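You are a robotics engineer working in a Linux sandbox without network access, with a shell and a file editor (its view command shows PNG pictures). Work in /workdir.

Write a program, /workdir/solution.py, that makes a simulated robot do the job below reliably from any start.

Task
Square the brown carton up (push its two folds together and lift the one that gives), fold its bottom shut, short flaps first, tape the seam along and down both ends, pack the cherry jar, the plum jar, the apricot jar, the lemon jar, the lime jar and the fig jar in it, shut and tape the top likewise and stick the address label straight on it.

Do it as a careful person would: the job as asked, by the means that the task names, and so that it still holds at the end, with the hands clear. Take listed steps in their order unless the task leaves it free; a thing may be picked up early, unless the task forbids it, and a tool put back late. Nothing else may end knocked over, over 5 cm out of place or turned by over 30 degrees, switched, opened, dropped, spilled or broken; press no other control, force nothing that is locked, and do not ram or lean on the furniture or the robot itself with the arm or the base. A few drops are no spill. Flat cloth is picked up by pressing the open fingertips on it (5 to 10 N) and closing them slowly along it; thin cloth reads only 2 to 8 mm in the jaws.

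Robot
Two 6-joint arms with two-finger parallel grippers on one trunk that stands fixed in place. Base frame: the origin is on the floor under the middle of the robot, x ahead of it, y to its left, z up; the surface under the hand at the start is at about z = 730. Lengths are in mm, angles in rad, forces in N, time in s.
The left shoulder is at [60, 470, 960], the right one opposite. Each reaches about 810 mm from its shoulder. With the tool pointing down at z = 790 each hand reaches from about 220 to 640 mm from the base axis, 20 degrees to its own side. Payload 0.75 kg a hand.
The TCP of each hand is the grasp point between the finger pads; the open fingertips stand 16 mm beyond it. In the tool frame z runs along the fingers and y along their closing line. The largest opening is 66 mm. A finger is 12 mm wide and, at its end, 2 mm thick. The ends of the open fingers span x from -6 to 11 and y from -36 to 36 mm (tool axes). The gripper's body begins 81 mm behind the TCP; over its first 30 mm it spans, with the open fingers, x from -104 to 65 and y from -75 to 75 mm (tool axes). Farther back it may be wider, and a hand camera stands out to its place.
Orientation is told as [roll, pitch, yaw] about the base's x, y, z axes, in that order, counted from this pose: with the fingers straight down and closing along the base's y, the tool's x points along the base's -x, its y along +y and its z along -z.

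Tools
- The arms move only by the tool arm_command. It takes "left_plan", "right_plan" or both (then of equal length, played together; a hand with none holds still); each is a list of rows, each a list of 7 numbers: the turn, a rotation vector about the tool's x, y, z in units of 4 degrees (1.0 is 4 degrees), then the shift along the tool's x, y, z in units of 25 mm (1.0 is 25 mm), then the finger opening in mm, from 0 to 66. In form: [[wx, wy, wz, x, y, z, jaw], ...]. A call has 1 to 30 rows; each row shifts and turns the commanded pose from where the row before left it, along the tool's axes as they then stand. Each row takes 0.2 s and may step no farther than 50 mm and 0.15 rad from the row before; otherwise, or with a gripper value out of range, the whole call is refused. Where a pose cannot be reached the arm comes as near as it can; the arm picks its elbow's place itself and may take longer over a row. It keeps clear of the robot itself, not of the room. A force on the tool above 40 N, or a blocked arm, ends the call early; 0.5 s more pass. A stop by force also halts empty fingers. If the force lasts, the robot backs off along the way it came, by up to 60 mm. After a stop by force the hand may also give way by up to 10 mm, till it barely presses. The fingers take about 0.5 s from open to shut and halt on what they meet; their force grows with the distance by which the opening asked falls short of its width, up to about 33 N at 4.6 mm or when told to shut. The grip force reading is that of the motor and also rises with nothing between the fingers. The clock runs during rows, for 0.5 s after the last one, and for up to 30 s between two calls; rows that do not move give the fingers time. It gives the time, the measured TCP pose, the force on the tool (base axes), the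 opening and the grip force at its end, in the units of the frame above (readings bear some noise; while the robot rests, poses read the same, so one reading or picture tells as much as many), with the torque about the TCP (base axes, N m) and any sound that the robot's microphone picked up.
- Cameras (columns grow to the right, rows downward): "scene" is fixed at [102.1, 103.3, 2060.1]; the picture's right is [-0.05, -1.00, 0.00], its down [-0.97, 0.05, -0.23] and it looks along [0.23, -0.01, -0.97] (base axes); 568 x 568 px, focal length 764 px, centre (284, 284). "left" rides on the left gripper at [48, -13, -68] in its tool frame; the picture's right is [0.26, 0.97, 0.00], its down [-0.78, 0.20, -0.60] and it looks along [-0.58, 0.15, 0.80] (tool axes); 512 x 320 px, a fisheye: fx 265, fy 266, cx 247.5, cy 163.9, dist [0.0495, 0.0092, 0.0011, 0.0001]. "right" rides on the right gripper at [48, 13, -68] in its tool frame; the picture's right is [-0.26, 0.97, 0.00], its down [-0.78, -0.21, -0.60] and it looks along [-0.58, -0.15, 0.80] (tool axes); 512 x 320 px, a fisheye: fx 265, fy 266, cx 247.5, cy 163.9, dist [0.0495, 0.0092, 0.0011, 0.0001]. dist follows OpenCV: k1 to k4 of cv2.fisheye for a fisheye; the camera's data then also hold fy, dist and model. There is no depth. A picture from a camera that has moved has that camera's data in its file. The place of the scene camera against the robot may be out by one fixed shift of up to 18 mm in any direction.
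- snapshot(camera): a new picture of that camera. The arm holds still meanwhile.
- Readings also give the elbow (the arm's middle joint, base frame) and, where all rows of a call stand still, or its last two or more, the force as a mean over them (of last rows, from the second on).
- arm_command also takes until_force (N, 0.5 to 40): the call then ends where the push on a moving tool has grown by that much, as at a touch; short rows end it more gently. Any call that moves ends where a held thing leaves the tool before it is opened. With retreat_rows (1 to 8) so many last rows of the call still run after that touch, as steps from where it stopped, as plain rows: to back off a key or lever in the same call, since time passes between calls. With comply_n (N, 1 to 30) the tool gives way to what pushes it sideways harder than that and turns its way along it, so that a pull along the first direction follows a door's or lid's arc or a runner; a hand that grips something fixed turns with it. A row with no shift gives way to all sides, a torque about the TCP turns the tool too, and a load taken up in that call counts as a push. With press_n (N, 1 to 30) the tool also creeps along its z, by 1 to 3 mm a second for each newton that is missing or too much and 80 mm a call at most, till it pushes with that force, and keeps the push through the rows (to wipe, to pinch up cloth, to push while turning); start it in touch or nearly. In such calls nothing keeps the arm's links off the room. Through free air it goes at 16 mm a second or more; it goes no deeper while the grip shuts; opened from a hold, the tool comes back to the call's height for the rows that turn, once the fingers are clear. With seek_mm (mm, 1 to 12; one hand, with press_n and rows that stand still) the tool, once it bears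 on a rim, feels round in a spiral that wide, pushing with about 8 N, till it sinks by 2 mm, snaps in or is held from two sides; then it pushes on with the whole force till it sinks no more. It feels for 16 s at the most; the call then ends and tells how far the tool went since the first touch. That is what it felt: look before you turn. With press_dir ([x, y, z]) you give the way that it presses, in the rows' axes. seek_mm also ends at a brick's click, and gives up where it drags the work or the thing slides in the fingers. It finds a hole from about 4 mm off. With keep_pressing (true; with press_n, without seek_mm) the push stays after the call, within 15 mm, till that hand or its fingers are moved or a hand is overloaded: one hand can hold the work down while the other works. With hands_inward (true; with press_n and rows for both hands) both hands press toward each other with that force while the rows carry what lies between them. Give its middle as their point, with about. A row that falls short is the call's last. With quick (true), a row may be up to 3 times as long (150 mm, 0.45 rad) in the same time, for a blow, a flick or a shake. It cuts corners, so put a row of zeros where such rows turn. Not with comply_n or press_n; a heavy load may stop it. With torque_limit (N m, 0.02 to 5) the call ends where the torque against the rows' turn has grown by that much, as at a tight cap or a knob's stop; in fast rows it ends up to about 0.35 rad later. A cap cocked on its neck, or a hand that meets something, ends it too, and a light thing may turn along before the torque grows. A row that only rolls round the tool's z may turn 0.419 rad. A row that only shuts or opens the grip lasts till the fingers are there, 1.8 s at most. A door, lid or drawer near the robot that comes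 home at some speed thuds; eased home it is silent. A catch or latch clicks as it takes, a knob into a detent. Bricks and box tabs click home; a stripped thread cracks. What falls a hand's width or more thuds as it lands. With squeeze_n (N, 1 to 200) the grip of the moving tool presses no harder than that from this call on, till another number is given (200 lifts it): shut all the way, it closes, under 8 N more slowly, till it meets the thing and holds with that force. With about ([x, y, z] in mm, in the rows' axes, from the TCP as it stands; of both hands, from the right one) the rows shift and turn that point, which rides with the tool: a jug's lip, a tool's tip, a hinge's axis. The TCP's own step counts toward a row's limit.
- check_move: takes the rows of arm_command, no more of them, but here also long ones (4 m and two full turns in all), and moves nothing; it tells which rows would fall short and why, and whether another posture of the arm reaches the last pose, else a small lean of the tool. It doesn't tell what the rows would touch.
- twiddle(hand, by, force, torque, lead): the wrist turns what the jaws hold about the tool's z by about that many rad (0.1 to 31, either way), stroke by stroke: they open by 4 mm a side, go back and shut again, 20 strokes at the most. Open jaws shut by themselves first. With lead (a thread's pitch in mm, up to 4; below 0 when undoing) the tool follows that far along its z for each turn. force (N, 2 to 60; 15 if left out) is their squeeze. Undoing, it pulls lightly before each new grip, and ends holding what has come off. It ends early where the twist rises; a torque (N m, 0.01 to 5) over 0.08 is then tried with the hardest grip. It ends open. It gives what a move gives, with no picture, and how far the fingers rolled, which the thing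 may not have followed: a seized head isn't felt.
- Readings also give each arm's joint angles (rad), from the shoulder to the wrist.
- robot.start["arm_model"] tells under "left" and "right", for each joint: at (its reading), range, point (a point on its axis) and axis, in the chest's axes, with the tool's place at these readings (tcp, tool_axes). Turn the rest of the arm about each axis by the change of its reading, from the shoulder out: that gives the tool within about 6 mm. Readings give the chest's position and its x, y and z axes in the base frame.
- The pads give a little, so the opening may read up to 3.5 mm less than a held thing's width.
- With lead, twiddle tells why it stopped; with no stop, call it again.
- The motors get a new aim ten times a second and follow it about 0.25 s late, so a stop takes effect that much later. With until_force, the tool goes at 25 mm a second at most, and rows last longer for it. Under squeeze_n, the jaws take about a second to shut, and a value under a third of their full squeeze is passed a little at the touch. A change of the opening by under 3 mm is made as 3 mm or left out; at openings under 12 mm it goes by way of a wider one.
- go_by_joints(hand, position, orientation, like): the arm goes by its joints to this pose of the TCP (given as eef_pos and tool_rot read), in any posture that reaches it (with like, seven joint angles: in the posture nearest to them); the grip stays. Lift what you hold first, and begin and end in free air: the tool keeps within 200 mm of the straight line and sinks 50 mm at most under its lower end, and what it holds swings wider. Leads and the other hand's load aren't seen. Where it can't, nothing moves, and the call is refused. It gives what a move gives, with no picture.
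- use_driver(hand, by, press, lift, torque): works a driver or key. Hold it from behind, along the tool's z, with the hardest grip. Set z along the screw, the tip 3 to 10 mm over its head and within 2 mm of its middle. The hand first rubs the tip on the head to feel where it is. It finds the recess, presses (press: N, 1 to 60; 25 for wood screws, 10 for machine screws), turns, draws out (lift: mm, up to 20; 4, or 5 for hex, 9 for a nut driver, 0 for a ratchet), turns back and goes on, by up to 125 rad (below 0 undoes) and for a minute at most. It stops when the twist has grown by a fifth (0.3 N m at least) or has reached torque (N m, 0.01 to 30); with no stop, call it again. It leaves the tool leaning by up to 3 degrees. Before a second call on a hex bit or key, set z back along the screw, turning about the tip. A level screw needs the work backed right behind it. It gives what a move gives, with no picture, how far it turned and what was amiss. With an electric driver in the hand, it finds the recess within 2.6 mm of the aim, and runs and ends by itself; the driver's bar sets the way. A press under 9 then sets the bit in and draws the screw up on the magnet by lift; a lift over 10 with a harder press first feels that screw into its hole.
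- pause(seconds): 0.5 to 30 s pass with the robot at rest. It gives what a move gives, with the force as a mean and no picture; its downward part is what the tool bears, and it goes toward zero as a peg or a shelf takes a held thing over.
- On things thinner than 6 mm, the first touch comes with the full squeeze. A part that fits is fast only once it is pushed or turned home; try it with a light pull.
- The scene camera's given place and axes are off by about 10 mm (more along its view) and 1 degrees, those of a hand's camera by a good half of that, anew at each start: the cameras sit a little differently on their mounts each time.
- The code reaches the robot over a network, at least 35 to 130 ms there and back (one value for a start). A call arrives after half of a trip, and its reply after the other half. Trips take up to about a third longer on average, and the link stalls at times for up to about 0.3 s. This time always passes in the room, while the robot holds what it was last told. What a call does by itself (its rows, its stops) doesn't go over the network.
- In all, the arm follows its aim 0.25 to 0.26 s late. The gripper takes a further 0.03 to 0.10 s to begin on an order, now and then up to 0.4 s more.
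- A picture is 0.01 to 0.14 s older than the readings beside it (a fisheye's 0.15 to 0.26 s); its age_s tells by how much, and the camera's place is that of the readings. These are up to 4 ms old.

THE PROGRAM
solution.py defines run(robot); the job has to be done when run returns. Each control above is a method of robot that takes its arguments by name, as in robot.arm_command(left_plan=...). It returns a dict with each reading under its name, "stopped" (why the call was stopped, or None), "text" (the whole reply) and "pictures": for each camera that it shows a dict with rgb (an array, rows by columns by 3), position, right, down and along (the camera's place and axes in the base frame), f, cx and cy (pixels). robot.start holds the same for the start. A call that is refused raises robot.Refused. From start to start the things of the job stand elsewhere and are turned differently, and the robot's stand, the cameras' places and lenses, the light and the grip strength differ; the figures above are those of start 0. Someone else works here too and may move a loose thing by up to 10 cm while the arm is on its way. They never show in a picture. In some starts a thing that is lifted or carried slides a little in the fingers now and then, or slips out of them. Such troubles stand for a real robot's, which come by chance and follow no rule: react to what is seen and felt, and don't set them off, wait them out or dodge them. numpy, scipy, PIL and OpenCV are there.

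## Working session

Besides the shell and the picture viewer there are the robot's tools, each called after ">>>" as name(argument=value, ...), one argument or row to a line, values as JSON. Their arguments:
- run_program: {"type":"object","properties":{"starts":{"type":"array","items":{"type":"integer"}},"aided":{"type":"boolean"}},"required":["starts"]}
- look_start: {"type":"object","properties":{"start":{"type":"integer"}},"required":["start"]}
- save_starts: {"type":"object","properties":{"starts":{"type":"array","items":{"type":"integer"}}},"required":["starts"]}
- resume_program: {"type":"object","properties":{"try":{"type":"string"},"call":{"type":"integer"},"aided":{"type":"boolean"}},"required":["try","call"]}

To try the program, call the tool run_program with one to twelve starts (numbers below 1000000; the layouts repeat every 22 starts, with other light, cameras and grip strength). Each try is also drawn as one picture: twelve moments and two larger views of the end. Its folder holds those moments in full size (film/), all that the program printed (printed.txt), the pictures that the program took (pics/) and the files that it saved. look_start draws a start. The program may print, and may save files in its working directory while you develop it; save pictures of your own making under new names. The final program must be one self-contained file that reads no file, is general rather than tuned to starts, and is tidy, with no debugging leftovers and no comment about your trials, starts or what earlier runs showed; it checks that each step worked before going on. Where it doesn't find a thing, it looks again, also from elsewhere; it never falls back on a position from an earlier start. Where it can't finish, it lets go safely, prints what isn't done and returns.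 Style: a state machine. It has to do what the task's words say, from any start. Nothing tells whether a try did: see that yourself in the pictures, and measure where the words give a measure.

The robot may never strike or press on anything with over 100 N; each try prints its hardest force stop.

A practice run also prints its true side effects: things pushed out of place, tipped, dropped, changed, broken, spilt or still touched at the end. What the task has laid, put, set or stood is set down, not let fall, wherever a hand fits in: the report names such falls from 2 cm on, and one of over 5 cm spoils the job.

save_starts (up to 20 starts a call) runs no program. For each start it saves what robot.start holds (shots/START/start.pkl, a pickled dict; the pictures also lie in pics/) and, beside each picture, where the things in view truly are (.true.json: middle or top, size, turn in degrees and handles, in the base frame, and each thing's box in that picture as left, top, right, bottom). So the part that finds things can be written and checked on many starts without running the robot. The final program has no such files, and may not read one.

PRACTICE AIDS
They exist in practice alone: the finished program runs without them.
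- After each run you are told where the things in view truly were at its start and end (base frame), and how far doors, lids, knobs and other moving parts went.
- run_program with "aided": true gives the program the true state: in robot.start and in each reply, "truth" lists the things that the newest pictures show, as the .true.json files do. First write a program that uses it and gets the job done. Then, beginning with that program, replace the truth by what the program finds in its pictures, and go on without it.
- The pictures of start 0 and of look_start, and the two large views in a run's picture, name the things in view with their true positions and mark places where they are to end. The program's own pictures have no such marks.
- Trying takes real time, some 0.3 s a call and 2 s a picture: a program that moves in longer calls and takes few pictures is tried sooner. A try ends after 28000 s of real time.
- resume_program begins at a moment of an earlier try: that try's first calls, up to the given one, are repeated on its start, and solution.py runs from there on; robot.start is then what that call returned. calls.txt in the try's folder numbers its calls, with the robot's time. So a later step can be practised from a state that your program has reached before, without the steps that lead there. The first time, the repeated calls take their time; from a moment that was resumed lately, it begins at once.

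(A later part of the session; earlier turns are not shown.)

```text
truly, at the start (base frame, mm): cherry jar middle [389.0, -121.0, 753.0], turned 2.0 degrees; brown carton inside top [373.0, 298.0, 808.0], turned -126.0 degrees; plum jar middle [480.0, -177.0, 753.0], turned 140.0 degrees; apricot jar middle [559.0, 98.0, 753.0], turned -86.0 degrees; lemon jar middle [285.0, -128.0, 753.0], turned 94.0 degrees; lime jar middle [556.0, 7.0, 753.0], turned -16.0 degrees; fig jar middle [423.0, -25.0, 753.0], turned 179.0 degrees; address label middle [623.0, -150.0, 805.0], turned -105.0 degrees; brown carton left wall middle [431.0, 293.0, 738.0], turned to 2.0 degrees (shut 90.0, open 0.0); brown carton back wall middle [324.0, 148.0, 741.0], turned to 178.0 degrees (shut 90.0, open 0.0); brown carton left top flap middle [503.0, 240.0, 738.0], turned to 0.0 degrees (shut 90.0, open 0.0); brown carton front top flap middle [489.0, 213.0, 732.0], turned to 0.0 degrees (shut 90.0, open 0.0); brown carton left bottom flap middle [358.0, 347.0, 738.0], turned to 0.0 degrees (shut 90.0, open 0.0); brown carton front bottom flap middle [337.0, 325.0, 732.0], turned to 0.0 degrees (shut 90.0, open 0.0); brown carton back top flap middle [400.0, 93.0, 741.0], turned to 0.0 degrees (shut 90.0, open 0.0); brown carton back bottom flap middle [249.0, 204.0, 741.0], turned to 0.0 degrees (shut 90.0, open 0.0)
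truly, at the end (base frame, mm): brown carton middle [329.0, 86.0, 787.0], turned 39.0 degrees; address label middle [396.0, -1.0, 845.0], turned -52.0 degrees; growing cup middle [295.0, -335.0, 752.0], turned -90.0 degrees; chives name plate middle [280.0, -435.0, 754.0], turned -90.0 degrees; growing cup middle [385.0, -335.0, 752.0], turned -90.0 degrees; thyme name plate middle [280.0, -510.0, 754.0], turned -90.0 degrees; brown carton front top flap middle [353.0, 56.0, 843.0], turned to 90.2 degrees (shut 90.0, open 0.0); label rack middle [280.0, -510.0, 738.0], turned -90.0 degrees; growing cup middle [475.0, -335.0, 752.0], turned -90.0 degrees; brown carton right top flap middle [430.0, 69.0, 839.0], turned to 90.0 degrees (shut 90.0, open 0.0); basil name plate middle [280.0, -585.0, 754.0], turned -90.0 degrees; planter trough middle [396.0, -540.0, 761.0], turned -90.0 degrees; brown carton left top flap middle [324.0, -17.0, 839.0], turned to 90.0 degrees (shut 90.0, open 0.0); brown carton left wall middle [294.0, -41.0, 787.0], turned to 89.8 degrees (shut 90.0, open 0.0); brown carton right wall middle [460.0, 93.0, 787.0], turned to 89.8 degrees (shut 90.0, open 0.0); red tape gun middle [481.0, 496.0, 759.0], turned -5.0 degrees
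truly, parts that move: brown carton left wall turns from 90 (shut) to 0 (open) degrees: 2 at the start, 2 to 135 on the way, 89.8 at the end; brown carton back wall turns from 90 (shut) to 0 (open) degrees: 178 at the start, 45 to 178 on the way, 90.2 at the end; brown carton left top flap turns from 90 (shut) to 0 (open) degrees: 0 at the start, -89.1 to 136.3 on the way, 90 at the end; brown carton front top flap turns from 90 (shut) to 0 (open) degrees: 0 at the start, -85.4 to 90.4 on the way, 90.2 at the end; brown carton left bottom flap turns from 90 (shut) to 0 (open) degrees: 0 at the start, -0.1 to 138.2 on the way, 89.7 at the end; brown carton front bottom flap turns from 90 (shut) to 0 (open) degrees: 0 at the start, -1.6 to 90.4 on the way, 90 at the end; brown carton back top flap turns from 90 (shut) to 0 (open) degrees: 0 at the start, -86.2 to 90.3 on the way, 90.3 at the end; brown carton back bottom flap turns from 90 (shut) to 0 (open) degrees: 0 at the start, -10.7 to 90.3 on the way, 90 at the end
The carton is packed, taped and labelled.

start 148: the program ran to its end; ended at 1308 s after 840 calls; force stops 0; side effects: none; picture: runs/105_start148/film.png
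truly, at the start (base frame, mm): cherry jar middle [262.0, -59.0, 753.0], turned 132.0 degrees; brown carton inside top [384.0, 273.0, 808.0], turned -112.0 degrees; plum jar middle [493.0, -30.0, 753.0], turned 107.0 degrees; apricot jar middle [461.0, -181.0, 753.0], turned -51.0 degrees; lemon jar middle [383.0, -252.0, 753.0], turned 102.0 degrees; lime jar middle [597.0, 31.0, 753.0], turned -106.0 degrees; fig jar middle [366.0, -122.0, 753.0], turned -144.0 degrees; address label middle [580.0, -158.0, 805.0], turned -87.0 degrees; brown carton back bottom flap middle [288.0, 150.0, 741.0], turned to 0.0 degrees (shut 90.0, open 0.0); brown carton back wall middle [375.0, 115.0, 741.0], turned to 178.0 degrees (shut 90.0, open 0.0); growing cup middle [385.0, -335.0, 752.0], turned -90.0 degrees; brown carton right bottom flap middle [280.0, 120.0, 734.0], turned to -0.0 degrees (shut 90.0, open 0.0); brown carton right wall middle [364.0, 87.0, 734.0], turned to 2.0 degrees (shut 90.0, open 0.0); growing cup middle [295.0, -335.0, 752.0], turned -90.0 degrees; growing cup middle [475.0, -335.0, 752.0], turned -90.0 degrees; brown carton back top flap middle [462.0, 80.0, 741.0], turned to 0.0 degrees (shut 90.0, open 0.0)
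truly, at the end (base frame, mm): brown carton middle [326.0, 96.0, 787.0], turned 37.0 degrees; address label middle [398.0, 3.0, 845.0], turned -57.0 degrees; growing cup middle [295.0, -335.0, 752.0], turned -90.0 degrees; chives name plate middle [280.0, -435.0, 754.0], turned -90.0 degrees; growing cup middle [385.0, -335.0, 752.0], turned -90.0 degrees; thyme name plate middle [280.0, -510.0, 754.0], turned -90.0 degrees; brown carton front top flap middle [349.0, 65.0, 843.0], turned to 90.1 degrees (shut 90.0, open 0.0); label rack middle [280.0, -510.0, 738.0], turned -90.0 degrees; growing cup middle [475.0, -335.0, 752.0], turned -90.0 degrees; brown carton right top flap middle [427.0, 77.0, 839.0], turned to 90.0 degrees (shut 90.0, open 0.0); basil name plate middle [280.0, -585.0, 754.0], turned -90.0 degrees; planter trough middle [396.0, -540.0, 761.0], turned -90.0 degrees; red tape gun middle [468.0, 480.0, 759.0], turned 6.0 degrees; brown carton left top flap middle [318.0, -7.0, 839.0], turned to 90.0 degrees (shut 90.0, open 0.0); brown carton right wall middle [458.0, 100.0, 787.0], turned to 89.8 degrees (shut 90.0, open 0.0); brown carton left wall middle [288.0, -30.0, 787.0], turned to 89.8 degrees (shut 90.0, open 0.0)
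truly, parts that move: brown carton back bottom flap turns from 90 (shut) to 0 (open) degrees: 0 at the start, -9.1 to 90.3 on the way, 90 at the end; brown carton back wall turns from 90 (shut) to 0 (open) degrees: 178 at the start, 45 to 178 on the way, 90.2 at the end; brown carton right bottom flap turns from 90 (shut) to 0 (open) degrees: -0 at the start, -1.8 to 137.1 on the way, 89.7 at the end; brown carton right wall turns from 90 (shut) to 0 (open) degrees: 2 at the start, 2 to 135 on the way, 89.8 at the end; brown carton back top flap turns from 90 (shut) to 0 (open) degrees: 0 at the start, -86.3 to 90.3 on the way, 90.3 at the end; brown carton left bottom flap turns from 90 (shut) to 0 (open) degrees: 0 at the start, -0.5 to 137.4 on the way, 89.7 at the end; brown carton front bottom flap turns from 90 (shut) to 0 (open) degrees: 0 at the start, -1.5 to 90.4 on the way, 90 at the end; brown carton left wall turns from 90 (shut) to 0 (open) degrees: 2 at the start, 2 to 135 on the way, 89.8 at the end
The carton is packed, taped and labelled.

start 149: the program ran to its end; ended at 1421 s after 863 calls; force stops 0; side effects: none; picture: runs/105_start149/film.png
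truly, at the start (base frame, mm): cherry jar middle [418.0, -88.0, 753.0], turned 130.0 degrees; brown carton inside top [340.0, 272.0, 808.0], turned -110.0 degrees; plum jar middle [543.0, -253.0, 753.0], turned 118.0 degrees; apricot jar middle [280.0, -159.0, 753.0], turned -110.0 degrees; lemon jar middle [325.0, -53.0, 753.0], turned 105.0 degrees; lime jar middle [574.0, 104.0, 753.0], turned 24.0 degrees; fig jar middle [414.0, -245.0, 753.0], turned -93.0 degrees; address label middle [571.0, -32.0, 805.0], turned -90.0 degrees; growing cup middle [385.0, -335.0, 752.0], turned -90.0 degrees; growing cup middle [475.0, -335.0, 752.0], turned -90.0 degrees; growing cup middle [295.0, -335.0, 752.0], turned -90.0 degrees; brown carton back wall middle [335.0, 114.0, 741.0], turned to 178.0 degrees (shut 90.0, open 0.0); brown carton back bottom flap middle [247.0, 146.0, 741.0], turned to 0.0 degrees (shut 90.0, open 0.0); brown carton right wall middle [325.0, 85.0, 734.0], turned to 2.0 degrees (shut 90.0, open 0.0); brown carton right bottom flap middle [241.0, 116.0, 734.0], turned to -0.0 degrees (shut 90.0, open 0.0); brown carton front bottom flap middle [298.0, 287.0, 732.0], turned to 0.0 degrees (shut 90.0, open 0.0)
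truly, at the end (base frame, mm): brown carton middle [310.0, 92.0, 787.0], turned 46.0 degrees; address label middle [392.0, 14.0, 845.0], turned -44.0 degrees; growing cup middle [295.0, -335.0, 752.0], turned -90.0 degrees; chives name plate middle [280.0, -435.0, 754.0], turned -90.0 degrees; growing cup middle [385.0, -335.0, 752.0], turned -90.0 degrees; brown carton front top flap middle [338.0, 65.0, 843.0], turned to 90.2 degrees (shut 90.0, open 0.0); thyme name plate middle [280.0, -510.0, 754.0], turned -90.0 degrees; brown carton right top flap middle [414.0, 88.0, 839.0], turned to 90.0 degrees (shut 90.0, open 0.0); growing cup middle [475.0, -335.0, 752.0], turned -90.0 degrees; label rack middle [280.0, -510.0, 738.0], turned -90.0 degrees; brown carton left top flap middle [318.0, -11.0, 839.0], turned to 90.0 degrees (shut 90.0, open 0.0); brown carton right wall middle [440.0, 116.0, 787.0], turned to 89.6 degrees (shut 90.0, open 0.0); brown carton left wall middle [292.0, -38.0, 787.0], turned to 89.6 degrees (shut 90.0, open 0.0); basil name plate middle [280.0, -585.0, 754.0], turned -90.0 degrees; planter trough middle [396.0, -540.0, 761.0], turned -90.0 degrees; brown carton back top flap middle [394.0, 12.0, 843.0], turned to 90.3 degrees (shut 90.0, open 0.0)
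truly, parts that move: brown carton back wall turns from 90 (shut) to 0 (open) degrees: 178 at the start, 45 to 178 on the way, 90.4 at the end; brown carton back bottom flap turns from 90 (shut) to 0 (open) degrees: 0 at the start, -9.3 to 90.3 on the way, 90 at the end; brown carton right wall turns from 90 (shut) to 0 (open) degrees: 2 at the start, 2 to 135 on the way, 89.6 at the end; brown carton right bottom flap turns from 90 (shut) to 0 (open) degrees: -0 at the start, -0.1 to 135.7 on the way, 89.7 at the end; brown carton front bottom flap turns from 90 (shut) to 0 (open) degrees: 0 at the start, -3.9 to 90.4 on the way, 90 at the end; brown carton left bottom flap turns from 90 (shut) to 0 (open) degrees: 0 at the start, 0 to 139.1 on the way, 89.7 at the end; brown carton left wall turns from 90 (shut) to 0 (open) degrees: 2 at the start, 2 to 135 on the way, 89.6 at the end; brown carton left top flap turns from 90 (shut) to 0 (open) degrees: 0 at the start, -91.9 to 136.4 on the way, 90 at the end
fetch_gun: a move was cut short: stopped in row 7 (left hand): the held thing left the tool; the commanded pose is now the measured one
The carton is packed, taped and labelled.

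start 150: the program ran to its end; ended at 1352 s after 824 calls; force stops 0; side effects: none; picture: runs/105_start150/film.png
truly, at the start (base frame, mm): cherry jar middle [584.0, -3.0, 753.0], turned -49.0 degrees; brown carton inside top [330.0, 270.0, 808.0], turned -90.0 degrees; plum jar middle [468.0, -208.0, 753.0], turned 152.0 degrees; apricot jar middle [565.0, 170.0, 753.0], turned 78.0 degrees; lemon jar middle [396.0, -168.0, 753.0], turned 94.0 degrees; lime jar middle [400.0, -88.0, 753.0], turned 53.0 degrees; fig jar middle [252.0, -159.0, 753.0], turned 94.0 degrees; address label middle [610.0, -110.0, 805.0], turned -90.0 degrees; brown carton back wall middle [380.0, 120.0, 741.0], turned to 178.0 degrees (shut 90.0, open 0.0); brown carton back bottom flap middle [286.0, 120.0, 741.0], turned to 0.0 degrees (shut 90.0, open 0.0); brown carton right wall middle [380.0, 90.0, 734.0], turned to 2.0 degrees (shut 90.0, open 0.0); brown carton left wall middle [380.0, 300.0, 738.0], turned to 2.0 degrees (shut 90.0, open 0.0); brown carton back top flap middle [474.0, 120.0, 741.0], turned to 0.0 degrees (shut 90.0, open 0.0); brown carton front bottom flap middle [286.0, 270.0, 732.0], turned to 0.0 degrees (shut 90.0, open 0.0); brown carton right bottom flap middle [290.0, 90.0, 734.0], turned to -0.0 degrees (shut 90.0, open 0.0); brown carton left bottom flap middle [290.0, 300.0, 738.0], turned to 0.0 degrees (shut 90.0, open 0.0)
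truly, at the end (base frame, mm): brown carton middle [320.0, 86.0, 787.0], turned 38.0 degrees; address label middle [392.0, -7.0, 845.0], turned -53.0 degrees; growing cup middle [295.0, -335.0, 752.0], turned -90.0 degrees; chives name plate middle [280.0, -435.0, 754.0], turned -90.0 degrees; growing cup middle [385.0, -335.0, 752.0], turned -90.0 degrees; thyme name plate middle [280.0, -510.0, 754.0], turned -90.0 degrees; growing cup middle [475.0, -335.0, 752.0], turned -90.0 degrees; label rack middle [280.0, -510.0, 738.0], turned -90.0 degrees; brown carton front top flap middle [344.0, 55.0, 843.0], turned to 90.1 degrees (shut 90.0, open 0.0); brown carton right top flap middle [422.0, 67.0, 839.0], turned to 90.0 degrees (shut 90.0, open 0.0); red tape gun middle [425.0, 497.0, 759.0], turned 12.0 degrees; planter trough middle [396.0, -540.0, 761.0], turned -90.0 degrees; brown carton left top flap middle [313.0, -17.0, 839.0], turned to 90.0 degrees (shut 90.0, open 0.0); basil name plate middle [280.0, -585.0, 754.0], turned -90.0 degrees; brown carton left wall middle [283.0, -41.0, 787.0], turned to 89.9 degrees (shut 90.0, open 0.0); brown carton right wall middle [452.0, 91.0, 787.0], turned to 89.9 degrees (shut 90.0, open 0.0)
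truly, parts that move: brown carton back wall turns from 90 (shut) to 0 (open) degrees: 178 at the start, 45 to 178 on the way, 90.1 at the end; brown carton back bottom flap turns from 90 (shut) to 0 (open) degrees: 0 at the start, -8.1 to 90.3 on the way, 90 at the end; brown carton right wall turns from 90 (shut) to 0 (open) degrees: 2 at the start, 2 to 135 on the way, 89.9 at the end; brown carton left wall turns from 90 (shut) to 0 (open) degrees: 2 at the start, 2 to 135 on the way, 89.9 at the end; brown carton back top flap turns from 90 (shut) to 0 (open) degrees: 0 at the start, -83.5 to 90.3 on the way, 90.3 at the end; brown carton front bottom flap turns from 90 (shut) to 0 (open) degrees: 0 at the start, -1.5 to 90.4 on the way, 90 at the end; brown carton right bottom flap turns from 90 (shut) to 0 (open) degrees: -0 at the start, -1.3 to 137 on the way, 89.7 at the end; brown carton left bottom flap turns from 90 (shut) to 0 (open) degrees: 0 at the start, -0.3 to 137.5 on the way, 89.7 at the end
The carton is packed, taped and labelled.

start 151: the program ran to its end; ended at 1080 s after 673 calls; force stops 1, the hardest at 51 N; side effects: none; picture: runs/105_start151/film.png
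truly, at the start (base frame, mm): cherry jar middle [300.0, -108.0, 753.0], turned 153.0 degrees; brown carton inside top [330.0, 270.0, 808.0], turned -90.0 degrees; plum jar middle [393.0, -59.0, 753.0], turned -167.0 degrees; apricot jar middle [550.0, 119.0, 753.0], turned 85.0 degrees; lemon jar middle [487.0, -130.0, 753.0], turned -70.0 degrees; lime jar middle [436.0, -221.0, 753.0], turned 150.0 degrees; fig jar middle [579.0, 29.0, 753.0], turned 177.0 degrees; address label middle [610.0, -110.0, 805.0], turned -90.0 degrees; brown carton left wall middle [380.0, 300.0, 738.0], turned to 2.0 degrees (shut 90.0, open 0.0); brown carton back wall middle [380.0, 120.0, 741.0], turned to 178.0 degrees (shut 90.0, open 0.0); brown carton left top flap middle [470.0, 300.0, 738.0], turned to 0.0 degrees (shut 90.0, open 0.0); brown carton front top flap middle [474.0, 270.0, 732.0], turned to 0.0 degrees (shut 90.0, open 0.0); brown carton left bottom flap middle [290.0, 300.0, 738.0], turned to 0.0 degrees (shut 90.0, open 0.0); brown carton front bottom flap middle [286.0, 270.0, 732.0], turned to 0.0 degrees (shut 90.0, open 0.0); brown carton back top flap middle [474.0, 120.0, 741.0], turned to 0.0 degrees (shut 90.0, open 0.0); brown carton right wall middle [380.0, 90.0, 734.0], turned to 2.0 degrees (shut 90.0, open 0.0)
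truly, at the end (base frame, mm): brown carton middle [303.0, 99.0, 861.0], turned -139.0 degrees; cherry jar middle [568.0, -219.0, 753.0], turned 124.0 degrees; brown carton inside top [353.0, 41.0, 911.0], turned -139.0 degrees; plum jar middle [577.0, -295.0, 753.0], turned 162.0 degrees; apricot jar middle [597.0, 278.0, 753.0], turned 100.0 degrees; lemon jar middle [487.0, -130.0, 753.0], turned -70.0 degrees; lime jar middle [436.0, -221.0, 753.0], turned 150.0 degrees; fig jar middle [625.0, 199.0, 753.0], turned -139.0 degrees; address label middle [610.0, -110.0, 805.0], turned -90.0 degrees; brown carton front bottom flap middle [328.0, 70.0, 917.0], turned to 90.2 degrees (shut 90.0, open 0.0); growing cup middle [295.0, -335.0, 752.0], turned -90.0 degrees; brown carton left bottom flap middle [405.0, 86.0, 913.0], turned to 90.0 degrees (shut 90.0, open 0.0); chives name plate middle [280.0, -435.0, 754.0], turned -90.0 degrees; growing cup middle [385.0, -335.0, 752.0], turned -90.0 degrees; brown carton left wall middle [434.0, 111.0, 861.0], turned to 89.6 degrees (shut 90.0, open 0.0); thyme name plate middle [280.0, -510.0, 754.0], turned -90.0 degrees
truly, parts that move: brown carton left wall turns from 90 (shut) to 0 (open) degrees: 2 at the start, 2 to 135 on the way, 89.6 at the end; brown carton back wall turns from 90 (shut) to 0 (open) degrees: 178 at the start, 45 to 178 on the way, 90.4 at the end; brown carton left top flap turns from 90 (shut) to 0 (open) degrees: 0 at the start, 0 to 0 on the way, -0 at the end; brown carton front top flap turns from 90 (shut) to 0 (open) degrees: 0 at the start, 0 to 0.5 on the way, 0.3 at the end; brown carton left bottom flap turns from 90 (shut) to 0 (open) degrees: 0 at the start, -0.2 to 137.3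 on the way, 90 at the end; brown carton front bottom flap turns from 90 (shut) to 0 (open) degrees: 0 at the start, -1.5 to 90.6 on the way, 90.2 at the end; brown carton back top flap turns from 90 (shut) to 0 (open) degrees: 0 at the start, -0.3 to 4.7 on the way, 2.5 at the end; brown carton right wall turns from 90 (shut) to 0 (open) degrees: 2 at the start, 2 to 135 on the way, 89.6 at the end
The tape has not taken all along the seam.
The tape has not taken all along the seam.
The tape has not taken all along the seam.
The tape has not taken all along the seam.
Stopped at 'aim_gun'. Not done: tape the bottom, pack the cherry jar, pack the plum jar, pack the apricot jar, pack the lemon jar, pack the lime jar, pack the fig jar, tape the top, stick the label on

start 152: the program ran to its end; ended at 1359 s after 885 calls; force stops 0; side effects: none; picture: runs/105_start152/film.png
truly, at the start (base frame, mm): cherry jar middle [564.0, 21.0, 753.0], turned 46.0 degrees; brown carton inside top [330.0, 270.0, 808.0], turned -90.0 degrees; plum jar middle [357.0, -172.0, 753.0], turned 70.0 degrees; apricot jar middle [513.0, -232.0, 753.0], turned 7.0 degrees; lemon jar middle [426.0, -59.0, 753.0], turned -49.0 degrees; lime jar middle [589.0, 105.0, 753.0], turned -149.0 degrees; fig jar middle [326.0, -69.0, 753.0], turned 108.0 degrees; address label middle [610.0, -110.0, 805.0], turned -90.0 degrees; brown carton left wall middle [380.0, 300.0, 738.0], turned to 2.0 degrees (shut 90.0, open 0.0); brown carton left top flap middle [470.0, 300.0, 738.0], turned to 0.0 degrees (shut 90.0, open 0.0); brown carton back wall middle [380.0, 120.0, 741.0], turned to 178.0 degrees (shut 90.0, open 0.0); brown carton front top flap middle [474.0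, 270.0, 732.0], turned to 0.0 degrees (shut 90.0, open 0.0); brown carton left bottom flap middle [290.0, 300.0, 738.0], turned to 0.0 degrees (shut 90.0, open 0.0); brown carton front bottom flap middle [286.0, 270.0, 732.0], turned to 0.0 degrees (shut 90.0, open 0.0); brown carton back top flap middle [474.0, 120.0, 741.0], turned to 0.0 degrees (shut 90.0, open 0.0); brown carton right wall middle [380.0, 90.0, 734.0], turned to 2.0 degrees (shut 90.0, open 0.0)
truly, at the end (base frame, mm): brown carton middle [321.0, 101.0, 787.0], turned 38.0 degrees; address label middle [392.0, 8.0, 845.0], turned -56.0 degrees; growing cup middle [295.0, -335.0, 752.0], turned -90.0 degrees; chives name plate middle [280.0, -435.0, 754.0], turned -90.0 degrees; growing cup middle [385.0, -335.0, 752.0], turned -90.0 degrees; brown carton front top flap middle [344.0, 71.0, 843.0], turned to 90.1 degrees (shut 90.0, open 0.0); thyme name plate middle [280.0, -510.0, 754.0], turned -90.0 degrees; growing cup middle [475.0, -335.0, 752.0], turned -90.0 degrees; brown carton right top flap middle [423.0, 83.0, 839.0], turned to 90.0 degrees (shut 90.0, open 0.0); label rack middle [280.0, -510.0, 738.0], turned -90.0 degrees; red tape gun middle [428.0, 496.0, 759.0], turned 8.0 degrees; basil name plate middle [280.0, -585.0, 754.0], turned -90.0 degrees; planter trough middle [396.0, -540.0, 761.0], turned -90.0 degrees; brown carton right wall middle [453.0, 106.0, 787.0], turned to 89.5 degrees (shut 90.0, open 0.0); brown carton left top flap middle [314.0, -1.0, 839.0], turned to 90.0 degrees (shut 90.0, open 0.0); brown carton back top flap middle [393.0, 11.0, 843.0], turned to 90.3 degrees (shut 90.0, open 0.0)
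truly, parts that move: brown carton left wall turns from 90 (shut) to 0 (open) degrees: 2 at the start, 2 to 135 on the way, 89.5 at the end; brown carton left top flap turns from 90 (shut) to 0 (open) degrees: 0 at the start, -86.8 to 136.4 on the way, 90 at the end; brown carton back wall turns from 90 (shut) to 0 (open) degrees: 178 at the start, 45 to 178 on the way, 90.5 at the end; brown carton front top flap turns from 90 (shut) to 0 (open) degrees: 0 at the start, -85 to 90.3 on the way, 90.1 at the end; brown carton left bottom flap turns from 90 (shut) to 0 (open) degrees: 0 at the start, 0 to 139.1 on the way, 89.7 at the end; brown carton front bottom flap turns from 90 (shut) to 0 (open) degrees: 0 at the start, -2 to 90.4 on the way, 90 at the end; brown carton back top flap turns from 90 (shut) to 0 (open) degrees: 0 at the start, -79.7 to 90.3 on the way, 90.3 at the end; brown carton right wall turns from 90 (shut) to 0 (open) degrees: 2 at the start, 2 to 135 on the way, 89.5 at the end
make_room: a move was cut short: stopped in row 6 (right hand): the held thing left the tool; the commanded pose is now the measured one
The carton is packed, taped and labelled.
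```

```bash
cd /workdir; ls runs | tail -13; grep -v '^     #' runs/105_start151/log.txt | sed -n '/^press_long/,$p' | cut -c1-200 | head -75
```

```text
104_start142
105_start131
105_start135
105_start143
105_start144
105_start145
105_start146
105_start147
105_start148
105_start149
105_start150
105_start151
105_start152
press_long @255
  [394] pair L e[3,1,1] 0d F[0,-1,3] g0 R e[1,1,5] 1d F[1,1,2] g0 S[342,45,37,0,85,31,85,29] t[-0.0,0.0,916.98]
  [400] pair L e[6,-2,15] 2d F[-1,1,16] g0 R e[4,3,16] 2d F[0,-1,10] g0 S[347,40,37,0,90,90,90,90] t[0.0,0.0,916.96]
  [403] pair L e[2,1,1] 0d F[4,-5,-1] g0 R e[2,1,2] 0d F[-1,0,-3] g0 S[345,43,37,0,87,50,87,50] t[0.0,0.0,916.98]
  [405] pair L e[1,0,2] 0d F[0,-1,-5] g0 R e[1,-1,4] 1d F[-9,-7,-3] g0 S[345,43,37,0,87,50,87,50] t[0.0,0.0,916.98]
  [410] look 263-269 [0.97] S[344,43,38,0,85,49,85,49] err[-1.1,-0.1,0.1,0.4,-2.2,-1.8,0.0,-1.0]
fetch_gun @269
  [418] gun [564,461,759] 6 err[-1.0,1.9,-0.5][-0.0,-0.0,0.2]
  [427] at handle L e[-1,-2,-1] 0d F[-3,0,3] g56 S[344,43,37,0,85,49,87,49] t[0.01,0.0,917.33]
  [428] pinched 22.0 L e[0,-2,-1] 1d F[-4,-2,5] g22 S[344,43,37,0,85,49,87,49] t[0.01,0.0,917.33]
  [433] grip [145,32,106] droop 38 err[-1.4,3.6,4.1][0.0,-0.6,1.3]
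aim_gun @285
  [445] grip [143,34,107] droop 39 err[-0.1,3.4,-4.0][-0.0,1.1,-0.6]
  [445] aimed L e[2,1,-1] 0d F[2,-8,-3] g22 S[344,42,37,0,85,50,87,50] t[-0.0,0.0,916.83] roller[-145,-3,36] h92 ax[0,0]
hold_shut @292
  [456] held L e[2,3,2] 0d F[1,-4,-4] g22 R e[3,0,-3] 0d F[-2,-1,23] g30 S[344,45,38,0,90,90,90,88] t[0.0,0.0,916.91] roller[-145,-4,39] h92 ax[0,0]
  [456] refit 0.75 [-10.  12.  -8.   8.] L e[2,3,2] 0d F[1,-4,-4] g22 R e[3,0,-3] 0d F[-2,-1,23] g30 S[344,45,38,0,90,90,90,88] t[0.01,0.0,916.93] roller[-145,-4,39] h92 ax[0,0]
tape @300
  [458] (-153,36) f0 {} L e[2,2,4] 0d F[-1,-9,-1] g22 R e[3,0,-3] 0d F[-2,-2,24] g30 S[344,45,38,0,90,90,90,88] t[0.01,0.0,916.93] roller[-146,35,39] h91 ax[8,1]
  [460] (-129,-50) f0 {} L e[5,3,8] 1d F[-1,0,-2] g22 R e[3,0,-3] 0d F[-1,-1,24] g30 S[344,45,38,0,90,90,90,88] t[0.01,0.0,916.93] roller[-123,29,-43] h94 ax[7,0]
  [461] grip [143,34,107] droop 39 err[-0.2,2.3,-3.0][-0.0,0.8,-0.4]
  [463] (-129,-50) f0 {} L e[4,3,5] 1d F[0,1,-3] g22 R e[3,0,-3] 0d F[-3,-1,24] g30 S[344,45,38,0,90,90,90,88] t[0.01,0.0,916.93] roller[-121,30,-43] h95 ax[7,0]
  [467] (-120.5,-50) f-6 {} L e[0,0,-3] 1d F[-4,-5,-3] g22 R e[4,0,-3] 0d F[-2,-1,24] g30 S[344,45,38,0,90,90,90,88] t[0.01,0.0,916.93] roller[-120,25,-54] h94 ax[8,-1]
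  [469] (-120.5,-50) f-9 {} L e[4,2,-3] 1d F[-3,5,-6] g24 R e[4,0,-3] 0d F[-2,-1,24] g30 S[344,45,38,0,90,90,90,88] t[0.01,0.0,916.96] roller[-121,21,-57] h92 ax[8,-2]
  [471] (-120.5,-50) f-12 {} L e[6,0,-1] 1d F[-4,2,-6] g24 R e[4,0,-3] 0d F[0,-1,24] g30 S[345,45,38,0,90,90,90,88] t[0.0,0.01,917.3] roller[-123,18,-55] h92 ax[8,-2]
  [473] (-120.5,-50) f-15 {} L e[10,1,2] 2d F[-4,0,-4] g25 R e[4,-1,-3] 0d F[-1,-1,25] g30 S[345,46,38,0,90,90,90,88] t[0.0,0.01,917.43] roller[-121,16,-52] h92 ax[8,-2]
  [474] (-120.5,-27) f-15 {} L e[9,1,-4] 2d F[-4,-5,-10] g25 R e[4,-1,-3] 0d F[0,0,25] g30 S[345,46,37,0,90,90,90,88] t[-0.0,0.0,917.94] roller[-119,19,-35] h93 ax[8,-1]
  [476] (-120.5,-27) f-18 {} L e[11,1,0] 3d F[-6,-4,-6] g26 R e[4,0,-3] 1d F[0,0,25] g30 S[347,48,37,0,90,90,90,88] t[-0.02,0.0,919.84] roller[-120,16,-31] h93 ax[8,-1]
  [478] (-120.5,-27) f-21 {} L e[13,1,4] 2d F[-9,-3,-3] g26 R e[4,0,-2] 2d F[1,-1,27] g30 S[350,50,38,0,90,90,90,88] t[-0.04,0.0,921.61] roller[-117,16,-26] h94 ax[8,-1]
  [480] (-120.5,-8) f-15 {} L e[12,2,-3] 3d F[-5,-5,-9] g26 R e[4,-1,-3] 1d F[-1,0,25] g30 S[347,48,38,0,90,90,90,89] t[-0.02,0.0,919.19] roller[-120,20,-15] h92 ax[8,-1]
  [481] (-120.5,-8) f-18 {} L e[13,1,1] 3d F[-6,-2,-7] g26 R e[4,0,-2] 1d F[-1,0,26] g30 S[349,48,38,0,90,90,90,88] t[-0.03,0.01,920.18] roller[-118,17,-10] h93 ax[8,-1]
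  [483] (-120.5,-8) f-21 {} L e[12,2,4] 3d F[-7,-1,-5] g26 R e[4,0,-1] 2d F[0,0,27] g30 S[351,50,38,0,90,90,90,88] t[-0.05,0.01,922.23] roller[-118,17,-7] h94 ax[8,-1]
  [485] (-126,4) f0 {} L e[0,-1,-2] 1d F[0,-2,-6] g22 R e[5,-1,-3] 0d F[0,0,24] g30 S[346,46,38,0,90,90,90,89] t[0.01,0.0,916.96] roller[-130,2,-3] h93 ax[9,-9]
  [486] (-126,16) f0 {} L e[-1,-2,-4] 1d F[0,-1,-8] g22 R e[4,-1,-3] 0d F[0,0,25] g30 S[346,46,38,0,90,90,90,89] t[0.01,0.0,916.96] roller[-133,4,7] h93 ax[9,-9]
  [487] (-116,30) f0 {} L e[-2,-2,-1] 1d F[-2,-4,-5] g22 R e[4,-1,-3] 0d F[1,0,25] g30 S[346,46,38,0,90,90,90,89] t[0.01,0.0,916.96] roller[-121,3,24] h90 ax[9,-9]
  [489] (-95,24) f0 {} L e[-1,-2,-2] 0d F[2,-8,-2] g22 R e[4,-1,-3] 0d F[0,0,24] g30 S[346,46,38,0,90,90,90,89] t[0.01,0.0,916.96] roller[-100,-1,17] h90 ax[9,-9]
  [490] grip [129,33,133] droop 49 err[0.1,3.3,-3.4][-0.0,0.9,-0.5]
  [492] (-95,24) f0 {} L e[-2,-1,1] 0d F[-3,7,-8] g22 R e[4,-1,-3] 0d F[0,0,25] g30 S[346,46,38,0,90,90,90,89] t[0.01,0.0,916.96] roller[-96,26,25] h92 ax[8,0]
  [494] (-95,14.5) f0 {} L e[1,0,-1] 0d F[1,-5,5] g22 R e[4,-1,-3] 0d F[-1,-1,25] g30 S[346,46,38,0,90,90,90,89] t[0.01,0.0,916.96] roller[-93,27,14] h92 ax[8,1]
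  [495] (-93,14.5) f0 {} L e[0,-2,-1] 1d F[0,-7,9] g22 R e[4,-1,-3] 0d F[0,0,24] g30 S[346,45,38,0,92,90,92,89] t[0.01,0.0,916.96] roller[-93,27,14] h92 ax[9,1]
  [496] (-70,14.5) f0 {} L e[-1,-2,-1] 1d F[1,-7,7] g22 R e[4,-1,-3] 0d F[0,0,24] g30 S[346,45,38,0,92,90,92,89] t[0.01,0.0,916.96] roller[-73,24,13] h91 ax[9,1]
  [499] (-10,14.5) f0 {} L e[0,1,-1] 0d F[-3,2,-1] g22 R e[4,-1,-4] 0d F[0,0,25] g30 S[348,43,38,0,93,91,93,89] t[0.01,0.0,916.94] roller[-10,19,13] h86 ax[8,1]
  note: ['heard: rip']
  [507] (50,14.5) f0 {'rip': 1} L e[4,-1,0] 1d F[-5,3,2] g22 R e[0,2,-3] 1d F[0,0,21] g30 S[347,43,38,0,90,90,90,90] t[0.0,0.0,916.97] roller[53,7,14] h84 ax[9,2]
  note: ['heard: rip, rip']
  [510] (102,14.5) f0 {'rip': 2} L e[4,0,0] 1d F[-6,3,3] g22 R e[0,2,-3] 1d F[1,0,21] g30 S[347,43,38,0,90,90,90,90] t[0.0,0.0,916.97] roller[105,-1,14] h80 ax[9,2]
  [511] (112,24) f0 {} L e[5,4,5] 1d F[-7,4,-8] g22 R e[0,2,-3] 1d F[0,0,23] g30 S[347,43,38,0,90,90,90,90] t[0.0,0.0,916.97] roller[122,0,28] h78 ax[9,2]
  [513] (128,20) f0 {} L e[6,7,4] 2d F[-10,4,-9] g22 R e[0,2,-3] 1d F[0,0,22] g30 S[347,43,38,0,90,90,90,90] t[0.0,0.0,916.97] roller[141,-3,21] h64 ax[10,1]
  [515] (132,4) f0 {} L e[6,8,3] 2d F[-12,3,-8] g22 R e[0,2,-3] 1d F[1,1,22] g30 S[347,43,38,0,90,90,90,90] t[0.0,0.0,916.97] roller[146,-1,1] h49 ax[10,1]
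  [516] (128,-7) f0 {} L e[6,10,2] 2d F[-14,2,-7] g22 R e[0,2,-3] 1d F[0,0,23] g30 S[347,43,38,0,90,90,90,90] t[0.0,0.0,916.97] roller[143,-1,-12] h39 ax[10,0]
  [517] grip [131,34,130] droop 48 err[2.4,4.9,-2.2][-0.0,1.4,0.6]
  [519] (128,-7) f0 {} L e[8,9,-8] 1d F[17,-4,-4] g22 R e[1,2,-3] 1d F[1,1,22] g30 S[347,43,38,0,90,90,90,90] t[0.0,0.0,916.97] roller[140,-4,-19] h37 ax[9,0]
  note: ['heard: rip']
  [523] (120.5,-8) f6 {'rip': 1} L e[1,-2,-5] 0d F[15,0,-4] g22 R e[1,2,-3] 1d F[0,0,22] g30 S[347,43,38,0,90,90,90,90] t[0.0,0.0,916.97] roller[125,4,-19] h39 ax[12,2]
  note: ['heard: rip']
  [525] (120.5,-28) f9 {'rip': 1} L e[-3,-5,-2] 1d F[0,4,-3] g24 R e[1,2,-3] 1d F[0,-1,23] g30 S[347,43,38,0,90,90,90,90] t[0.0,0.0,916.97] roller[125,14,-36] h39 ax[15,4]
  note: ['heard: rip']
  [527] (120.5,-50) f9 {'rip': 1} L e[-3,-6,4] 1d F[5,3,-1] g24 R e[1,2,-3] 1d F[0,0,23] g30 S[347,43,38,0,90,90,90,90] t[0.0,0.0,916.97] roller[127,13,-54] h40 ax[15,4]
  note: ['heard: snap']
  [530] (120.5,-50) f9 {'snap': 1} L e[-1,-3,2] 1d F[13,1,-3] g24 R e[1,2,-3] 1d F[0,0,23] g30 S[346,43,38,0,90,90,90,90] t[-0.0,0.0,916.97] roller[137,19,-52] h62 ax[13,8]
  [532] (142,-42) f0 {} L e[-1,0,7] 0d F[-10,2,-7] g23 R e[1,2,-3] 1d F[0,0,23] g30 S[346,43,38,0,90,90,90,90] t[-0.0,0.0,916.97] roller[152,-13,-43] h61 ax[8,0]
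  [534] (140,35) f0 {} L e[-1,-2,-3] 1d F[0,-1,-8] g23 R e[1,2,-3] 1d F[0,0,23] g30 S[346,43,38,0,90,90,90,90] t[-0.0,0.0,916.97] roller[148,-13,26] h65 ax[8,0]
  [540] heard 0 {} {'rip': 2} 3 L e[-1,-3,1] 0d F[2,-1,-7] g23 S[347,44,38,0,90,90,85,90] t[0.0,0.0,916.84] roller[147,-14,29] h65 ax[9,0]
return_gun @353
  [555] down L e[4,-2,0] 1d F[-5,0,1] g22 S[346,44,38,0,85,49,90,49] t[0.01,-0.01,917.33] roller[441,191,-159] h178 ax[2,57]
check_tape @360
  [570] look 360-367 [0.98] S[346,45,38,-1,85,89,85,85] err[0.0,1.5,0.4,-0.6,-5.0,-0.4,-5.0,-5.0]
fetch_gun @367
  [580] gun [576,467,759] 9 err[-0.3,1.5,-0.4][-0.0,-0.0,0.2]
  [589] at handle L e[0,-2,-1] 0d F[-4,0,3] g56 S[346,45,38,-1,85,89,85,85]
  [590] pinched 22.0 L e[1,-1,-1] 0d F[-6,-1,7] g22 S[346,45,38,-1,85,89,85,85]
  [595] grip [146,32,103] droop 38 err[-1.2,3.3,4.5][0.0,-0.4,1.3]
aim_gun @385
  [607] grip [144,34,104] droop 38 err[0.2,3.9,-1.9][0.0,0.8,-0.4]
  [607] aimed L e[1,2,2] 0d F[0,-1,-8] g22 S[345,43,38,0,85,90,90,90] t[-0.0,-0.0,916.8] roller[-144,-3,39] h92 ax[-1,0]
```

```bash
cd /workdir; grep -v '^     #' runs/105_start135/log.txt | sed -n '/^draw_near/,$p' | cut -c1-190 | grep -v "spread L" | head -70
```

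```text
draw_near @393
  [634] pinched 2.6 L e[0,3,1] 1d F[1,-1,8] g3 S[378,90,12,0,1,0,0,1] t[-0.0,0.01,844.18]
  [645] look 401-407 [0.96] S[343,1,45,0,2,0,-1,5] err[0.9,0.5,0.4,-0.3,1.9,0.1,-1.2,0.0]
spread @407
  [672] look 415-421 [0.97] S[342,4,45,0,2,-44,-2,-44] err[1.2,0.7,-0.4,-0.3,1.9,-1.6,-1.8,0.0]
spread @421
  [698] look 430-436 [0.97] S[342,3,44,0,-48,-42,-46,-43] err[0.8,-1.0,-0.2,-0.3,-2.0,0.8,-0.6,0.0]
pack @436
  [708] at jar R e[1,-1,-2] 0d F[2,0,3] g66 S[340,5,43,0,-48,-42,-45,-43] t[-0.01,-0.01,843.86]
  [711] lifted R e[3,-1,0] 1d F[0,0,-5] g47 S[340,5,43,0,-48,-42,-45,-43] t[-0.0,-0.01,843.79]
  [723] jar down R e[-2,0,-2] 1d F[1,2,1] g47 S[341,6,43,0,-48,-42,-46,-43] t[0.0,-0.01,843.68]
  [734] look 456-462 [0.97] S[341,6,42,0,-48,-42,-46,-43] err[0.6,-0.8,-0.6,-0.3,-2.1,0.7,-0.6,0.0]
pack @462
  [744] at jar R e[-1,-2,-2] 1d F[1,1,3] g66 S[351,36,27,0,-48,-42,-46,-64] t[-0.01,-0.01,843.77]
  [747] lifted R e[-1,-2,-2] 0d F[-1,0,-6] g47 S[351,36,27,0,-48,-42,-44,-64] t[-0.01,-0.01,843.78]
  [764] jar down R e[-2,2,4] 0d F[-2,-4,5] g46 S[350,33,27,0,-48,-42,-46,-43] t[0.0,0.0,843.65]
  [776] look 482-488 [0.93] S[351,32,27,0,-48,-42,-46,-43] err[0.8,-1.2,0.2,-0.8,0.0,0.3,0.0,20.9]
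draw_near @488
  [783] pinched 0.0 R e[0,0,-1] 0d F[2,1,2] g0 S[350,32,27,0,-46,-42,-44,-64] t[-0.0,0.0,843.18]
TROUBLE draw_near the right fingers have shut on nothing [2315, 2315, 2307, 1953, 1938]
  [783] at R e[0,0,-1] 0d F[2,1,2] g0 S[350,32,27,0,-46,-42,-44,-64] t[-0.0,0.0,843.18]
recover @494
  [795] look 498-504 [0.97] S[351,32,27,0,-48,-42,-45,-62] err[0.2,-1.3,0.1,-0.8,-2.4,-0.2,0.0,2.0]
draw_near @504
  [803] pinched 2.6 R e[-3,0,-2] 0d F[-2,-3,4] g3 S[350,32,27,0,-46,-42,-44,-64] t[-0.0,0.0,843.15]
  [813] look 513-519 [0.97] S[348,6,42,0,-48,-41,-44,-62] err[1.3,-0.5,-0.4,-0.8,0.0,0.4,0.2,0.0]
pack @519
  [837] look 531-537 [0.97] S[348,6,42,0,-48,-41,-44,-62] err[1.3,-0.5,-0.4,-0.3,0.0,0.4,0.2,0.0]
pack @537
  [847] at jar R e[1,1,-1] 0d F[-5,-4,1] g65 S[346,11,42,0,-48,-41,-44,-64] t[-0.0,-0.01,843.99]
  [850] lifted R e[1,0,-6] 1d F[-1,0,-5] g47 S[346,11,42,0,-48,-41,-44,-64] t[-0.01,-0.01,843.88]
  [870] jar down R e[-4,1,-1] 0d F[-6,-9,4] g46 S[348,10,42,0,-46,-41,-44,-64] t[0.0,-0.01,843.83]
  [881] look 555-561 [0.97] S[350,8,40,0,-48,-41,-44,-62] err[0.9,-0.6,-0.2,-0.6,-2.5,0.1,0.2,0.0]
pack @561
  [893] at jar R e[3,-1,6] 0d F[-11,-5,1] g66 S[350,7,40,0,-48,-41,-44,-64] t[0.0,-0.01,843.94]
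  [896] lifted R e[0,-2,-1] 0d F[-1,0,-5] g46 S[349,8,40,0,-48,-42,-44,-64] t[-0.0,0.0,843.22]
  [912] jar down R e[11,11,45] 5d F[0,-1,31] g48 S[350,8,40,0,-48,-41,-44,-64] t[0.0,-0.01,843.88]
  note: ['heard: thud']
  [920] look 581-587 [0.96] S[351,6,40,-1,-48,-41,-44,-62] err[0.6,-0.3,-0.1,-1.3,0.0,-0.3,0.1,0.0]
pack @587
  [930] at jar R e[4,1,4] 1d F[2,0,2] g66 S[352,5,40,0,-48,-41,-44,-64] t[0.0,-0.01,844.07]
  [934] lifted R e[3,-1,1] 0d F[-1,1,-4] g46 S[352,5,40,0,-48,-41,-44,-64] t[0.0,-0.01,844.07]
  [944] jar down R e[2,1,9] 1d F[0,-2,17] g45 S[351,5,40,0,-48,-41,-44,-62] t[-0.0,0.01,843.55]
  [953] look 605-611 [0.97] S[346,4,40,-1,-48,-41,-44,-62] err[-0.1,0.2,-0.1,-1.1,0.0,-0.3,0.0,1.2]
pack @611
uncover @611
TROUBLE uncover the apricot jar is out of reach [2374, 2370]
  [953] at S[346,4,40,0,-48,-41,-44,-64] t[-0.0,-0.0,843.36]
recover @612
  [964] look 615-621 [0.96] S[347,4,40,0,-48,-41,-45,-64] err[1.4,-0.2,-0.3,-0.6,0.0,-0.3,-0.6,0.0]
pack @621
uncover @621
TROUBLE uncover the apricot jar is out of reach [2374, 2370]
  [964] at S[346,4,40,0,-48,-41,-44,-64] t[-0.01,0.01,843.9]
recover @622
  [975] look 625-631 [0.96] S[347,4,40,0,-47,-41,-45,-65] err[1.4,-0.2,-0.3,-0.6,0.0,0.3,-0.6,0.0]
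pack @631
uncover @631
TROUBLE uncover the apricot jar is out of reach [2374, 2370]
  [975] at S[346,4,40,0,-47,-41,-44,-65] t[-0.01,0.01,843.9]
recover @632
  [986] look 635-641 [0.97] S[346,5,40,0,-46,-40,-45,-65] err[0.9,0.8,-0.3,-0.3,0.0,1.0,-0.6,0.0]
pack @641
uncover @641
TROUBLE uncover the apricot jar is out of reach [2374, 2370]
  [986] at S[346,4,40,0,-46,-41,-44,-65] t[-0.01,0.01,843.9]
recover @642
  [996] look 645-651 [0.97] S[346,4,40,0,-46,-40,-45,-65] err[0.9,-0.2,-0.3,-0.6,0.0,1.0,-0.6,0.0]
pack @651
```

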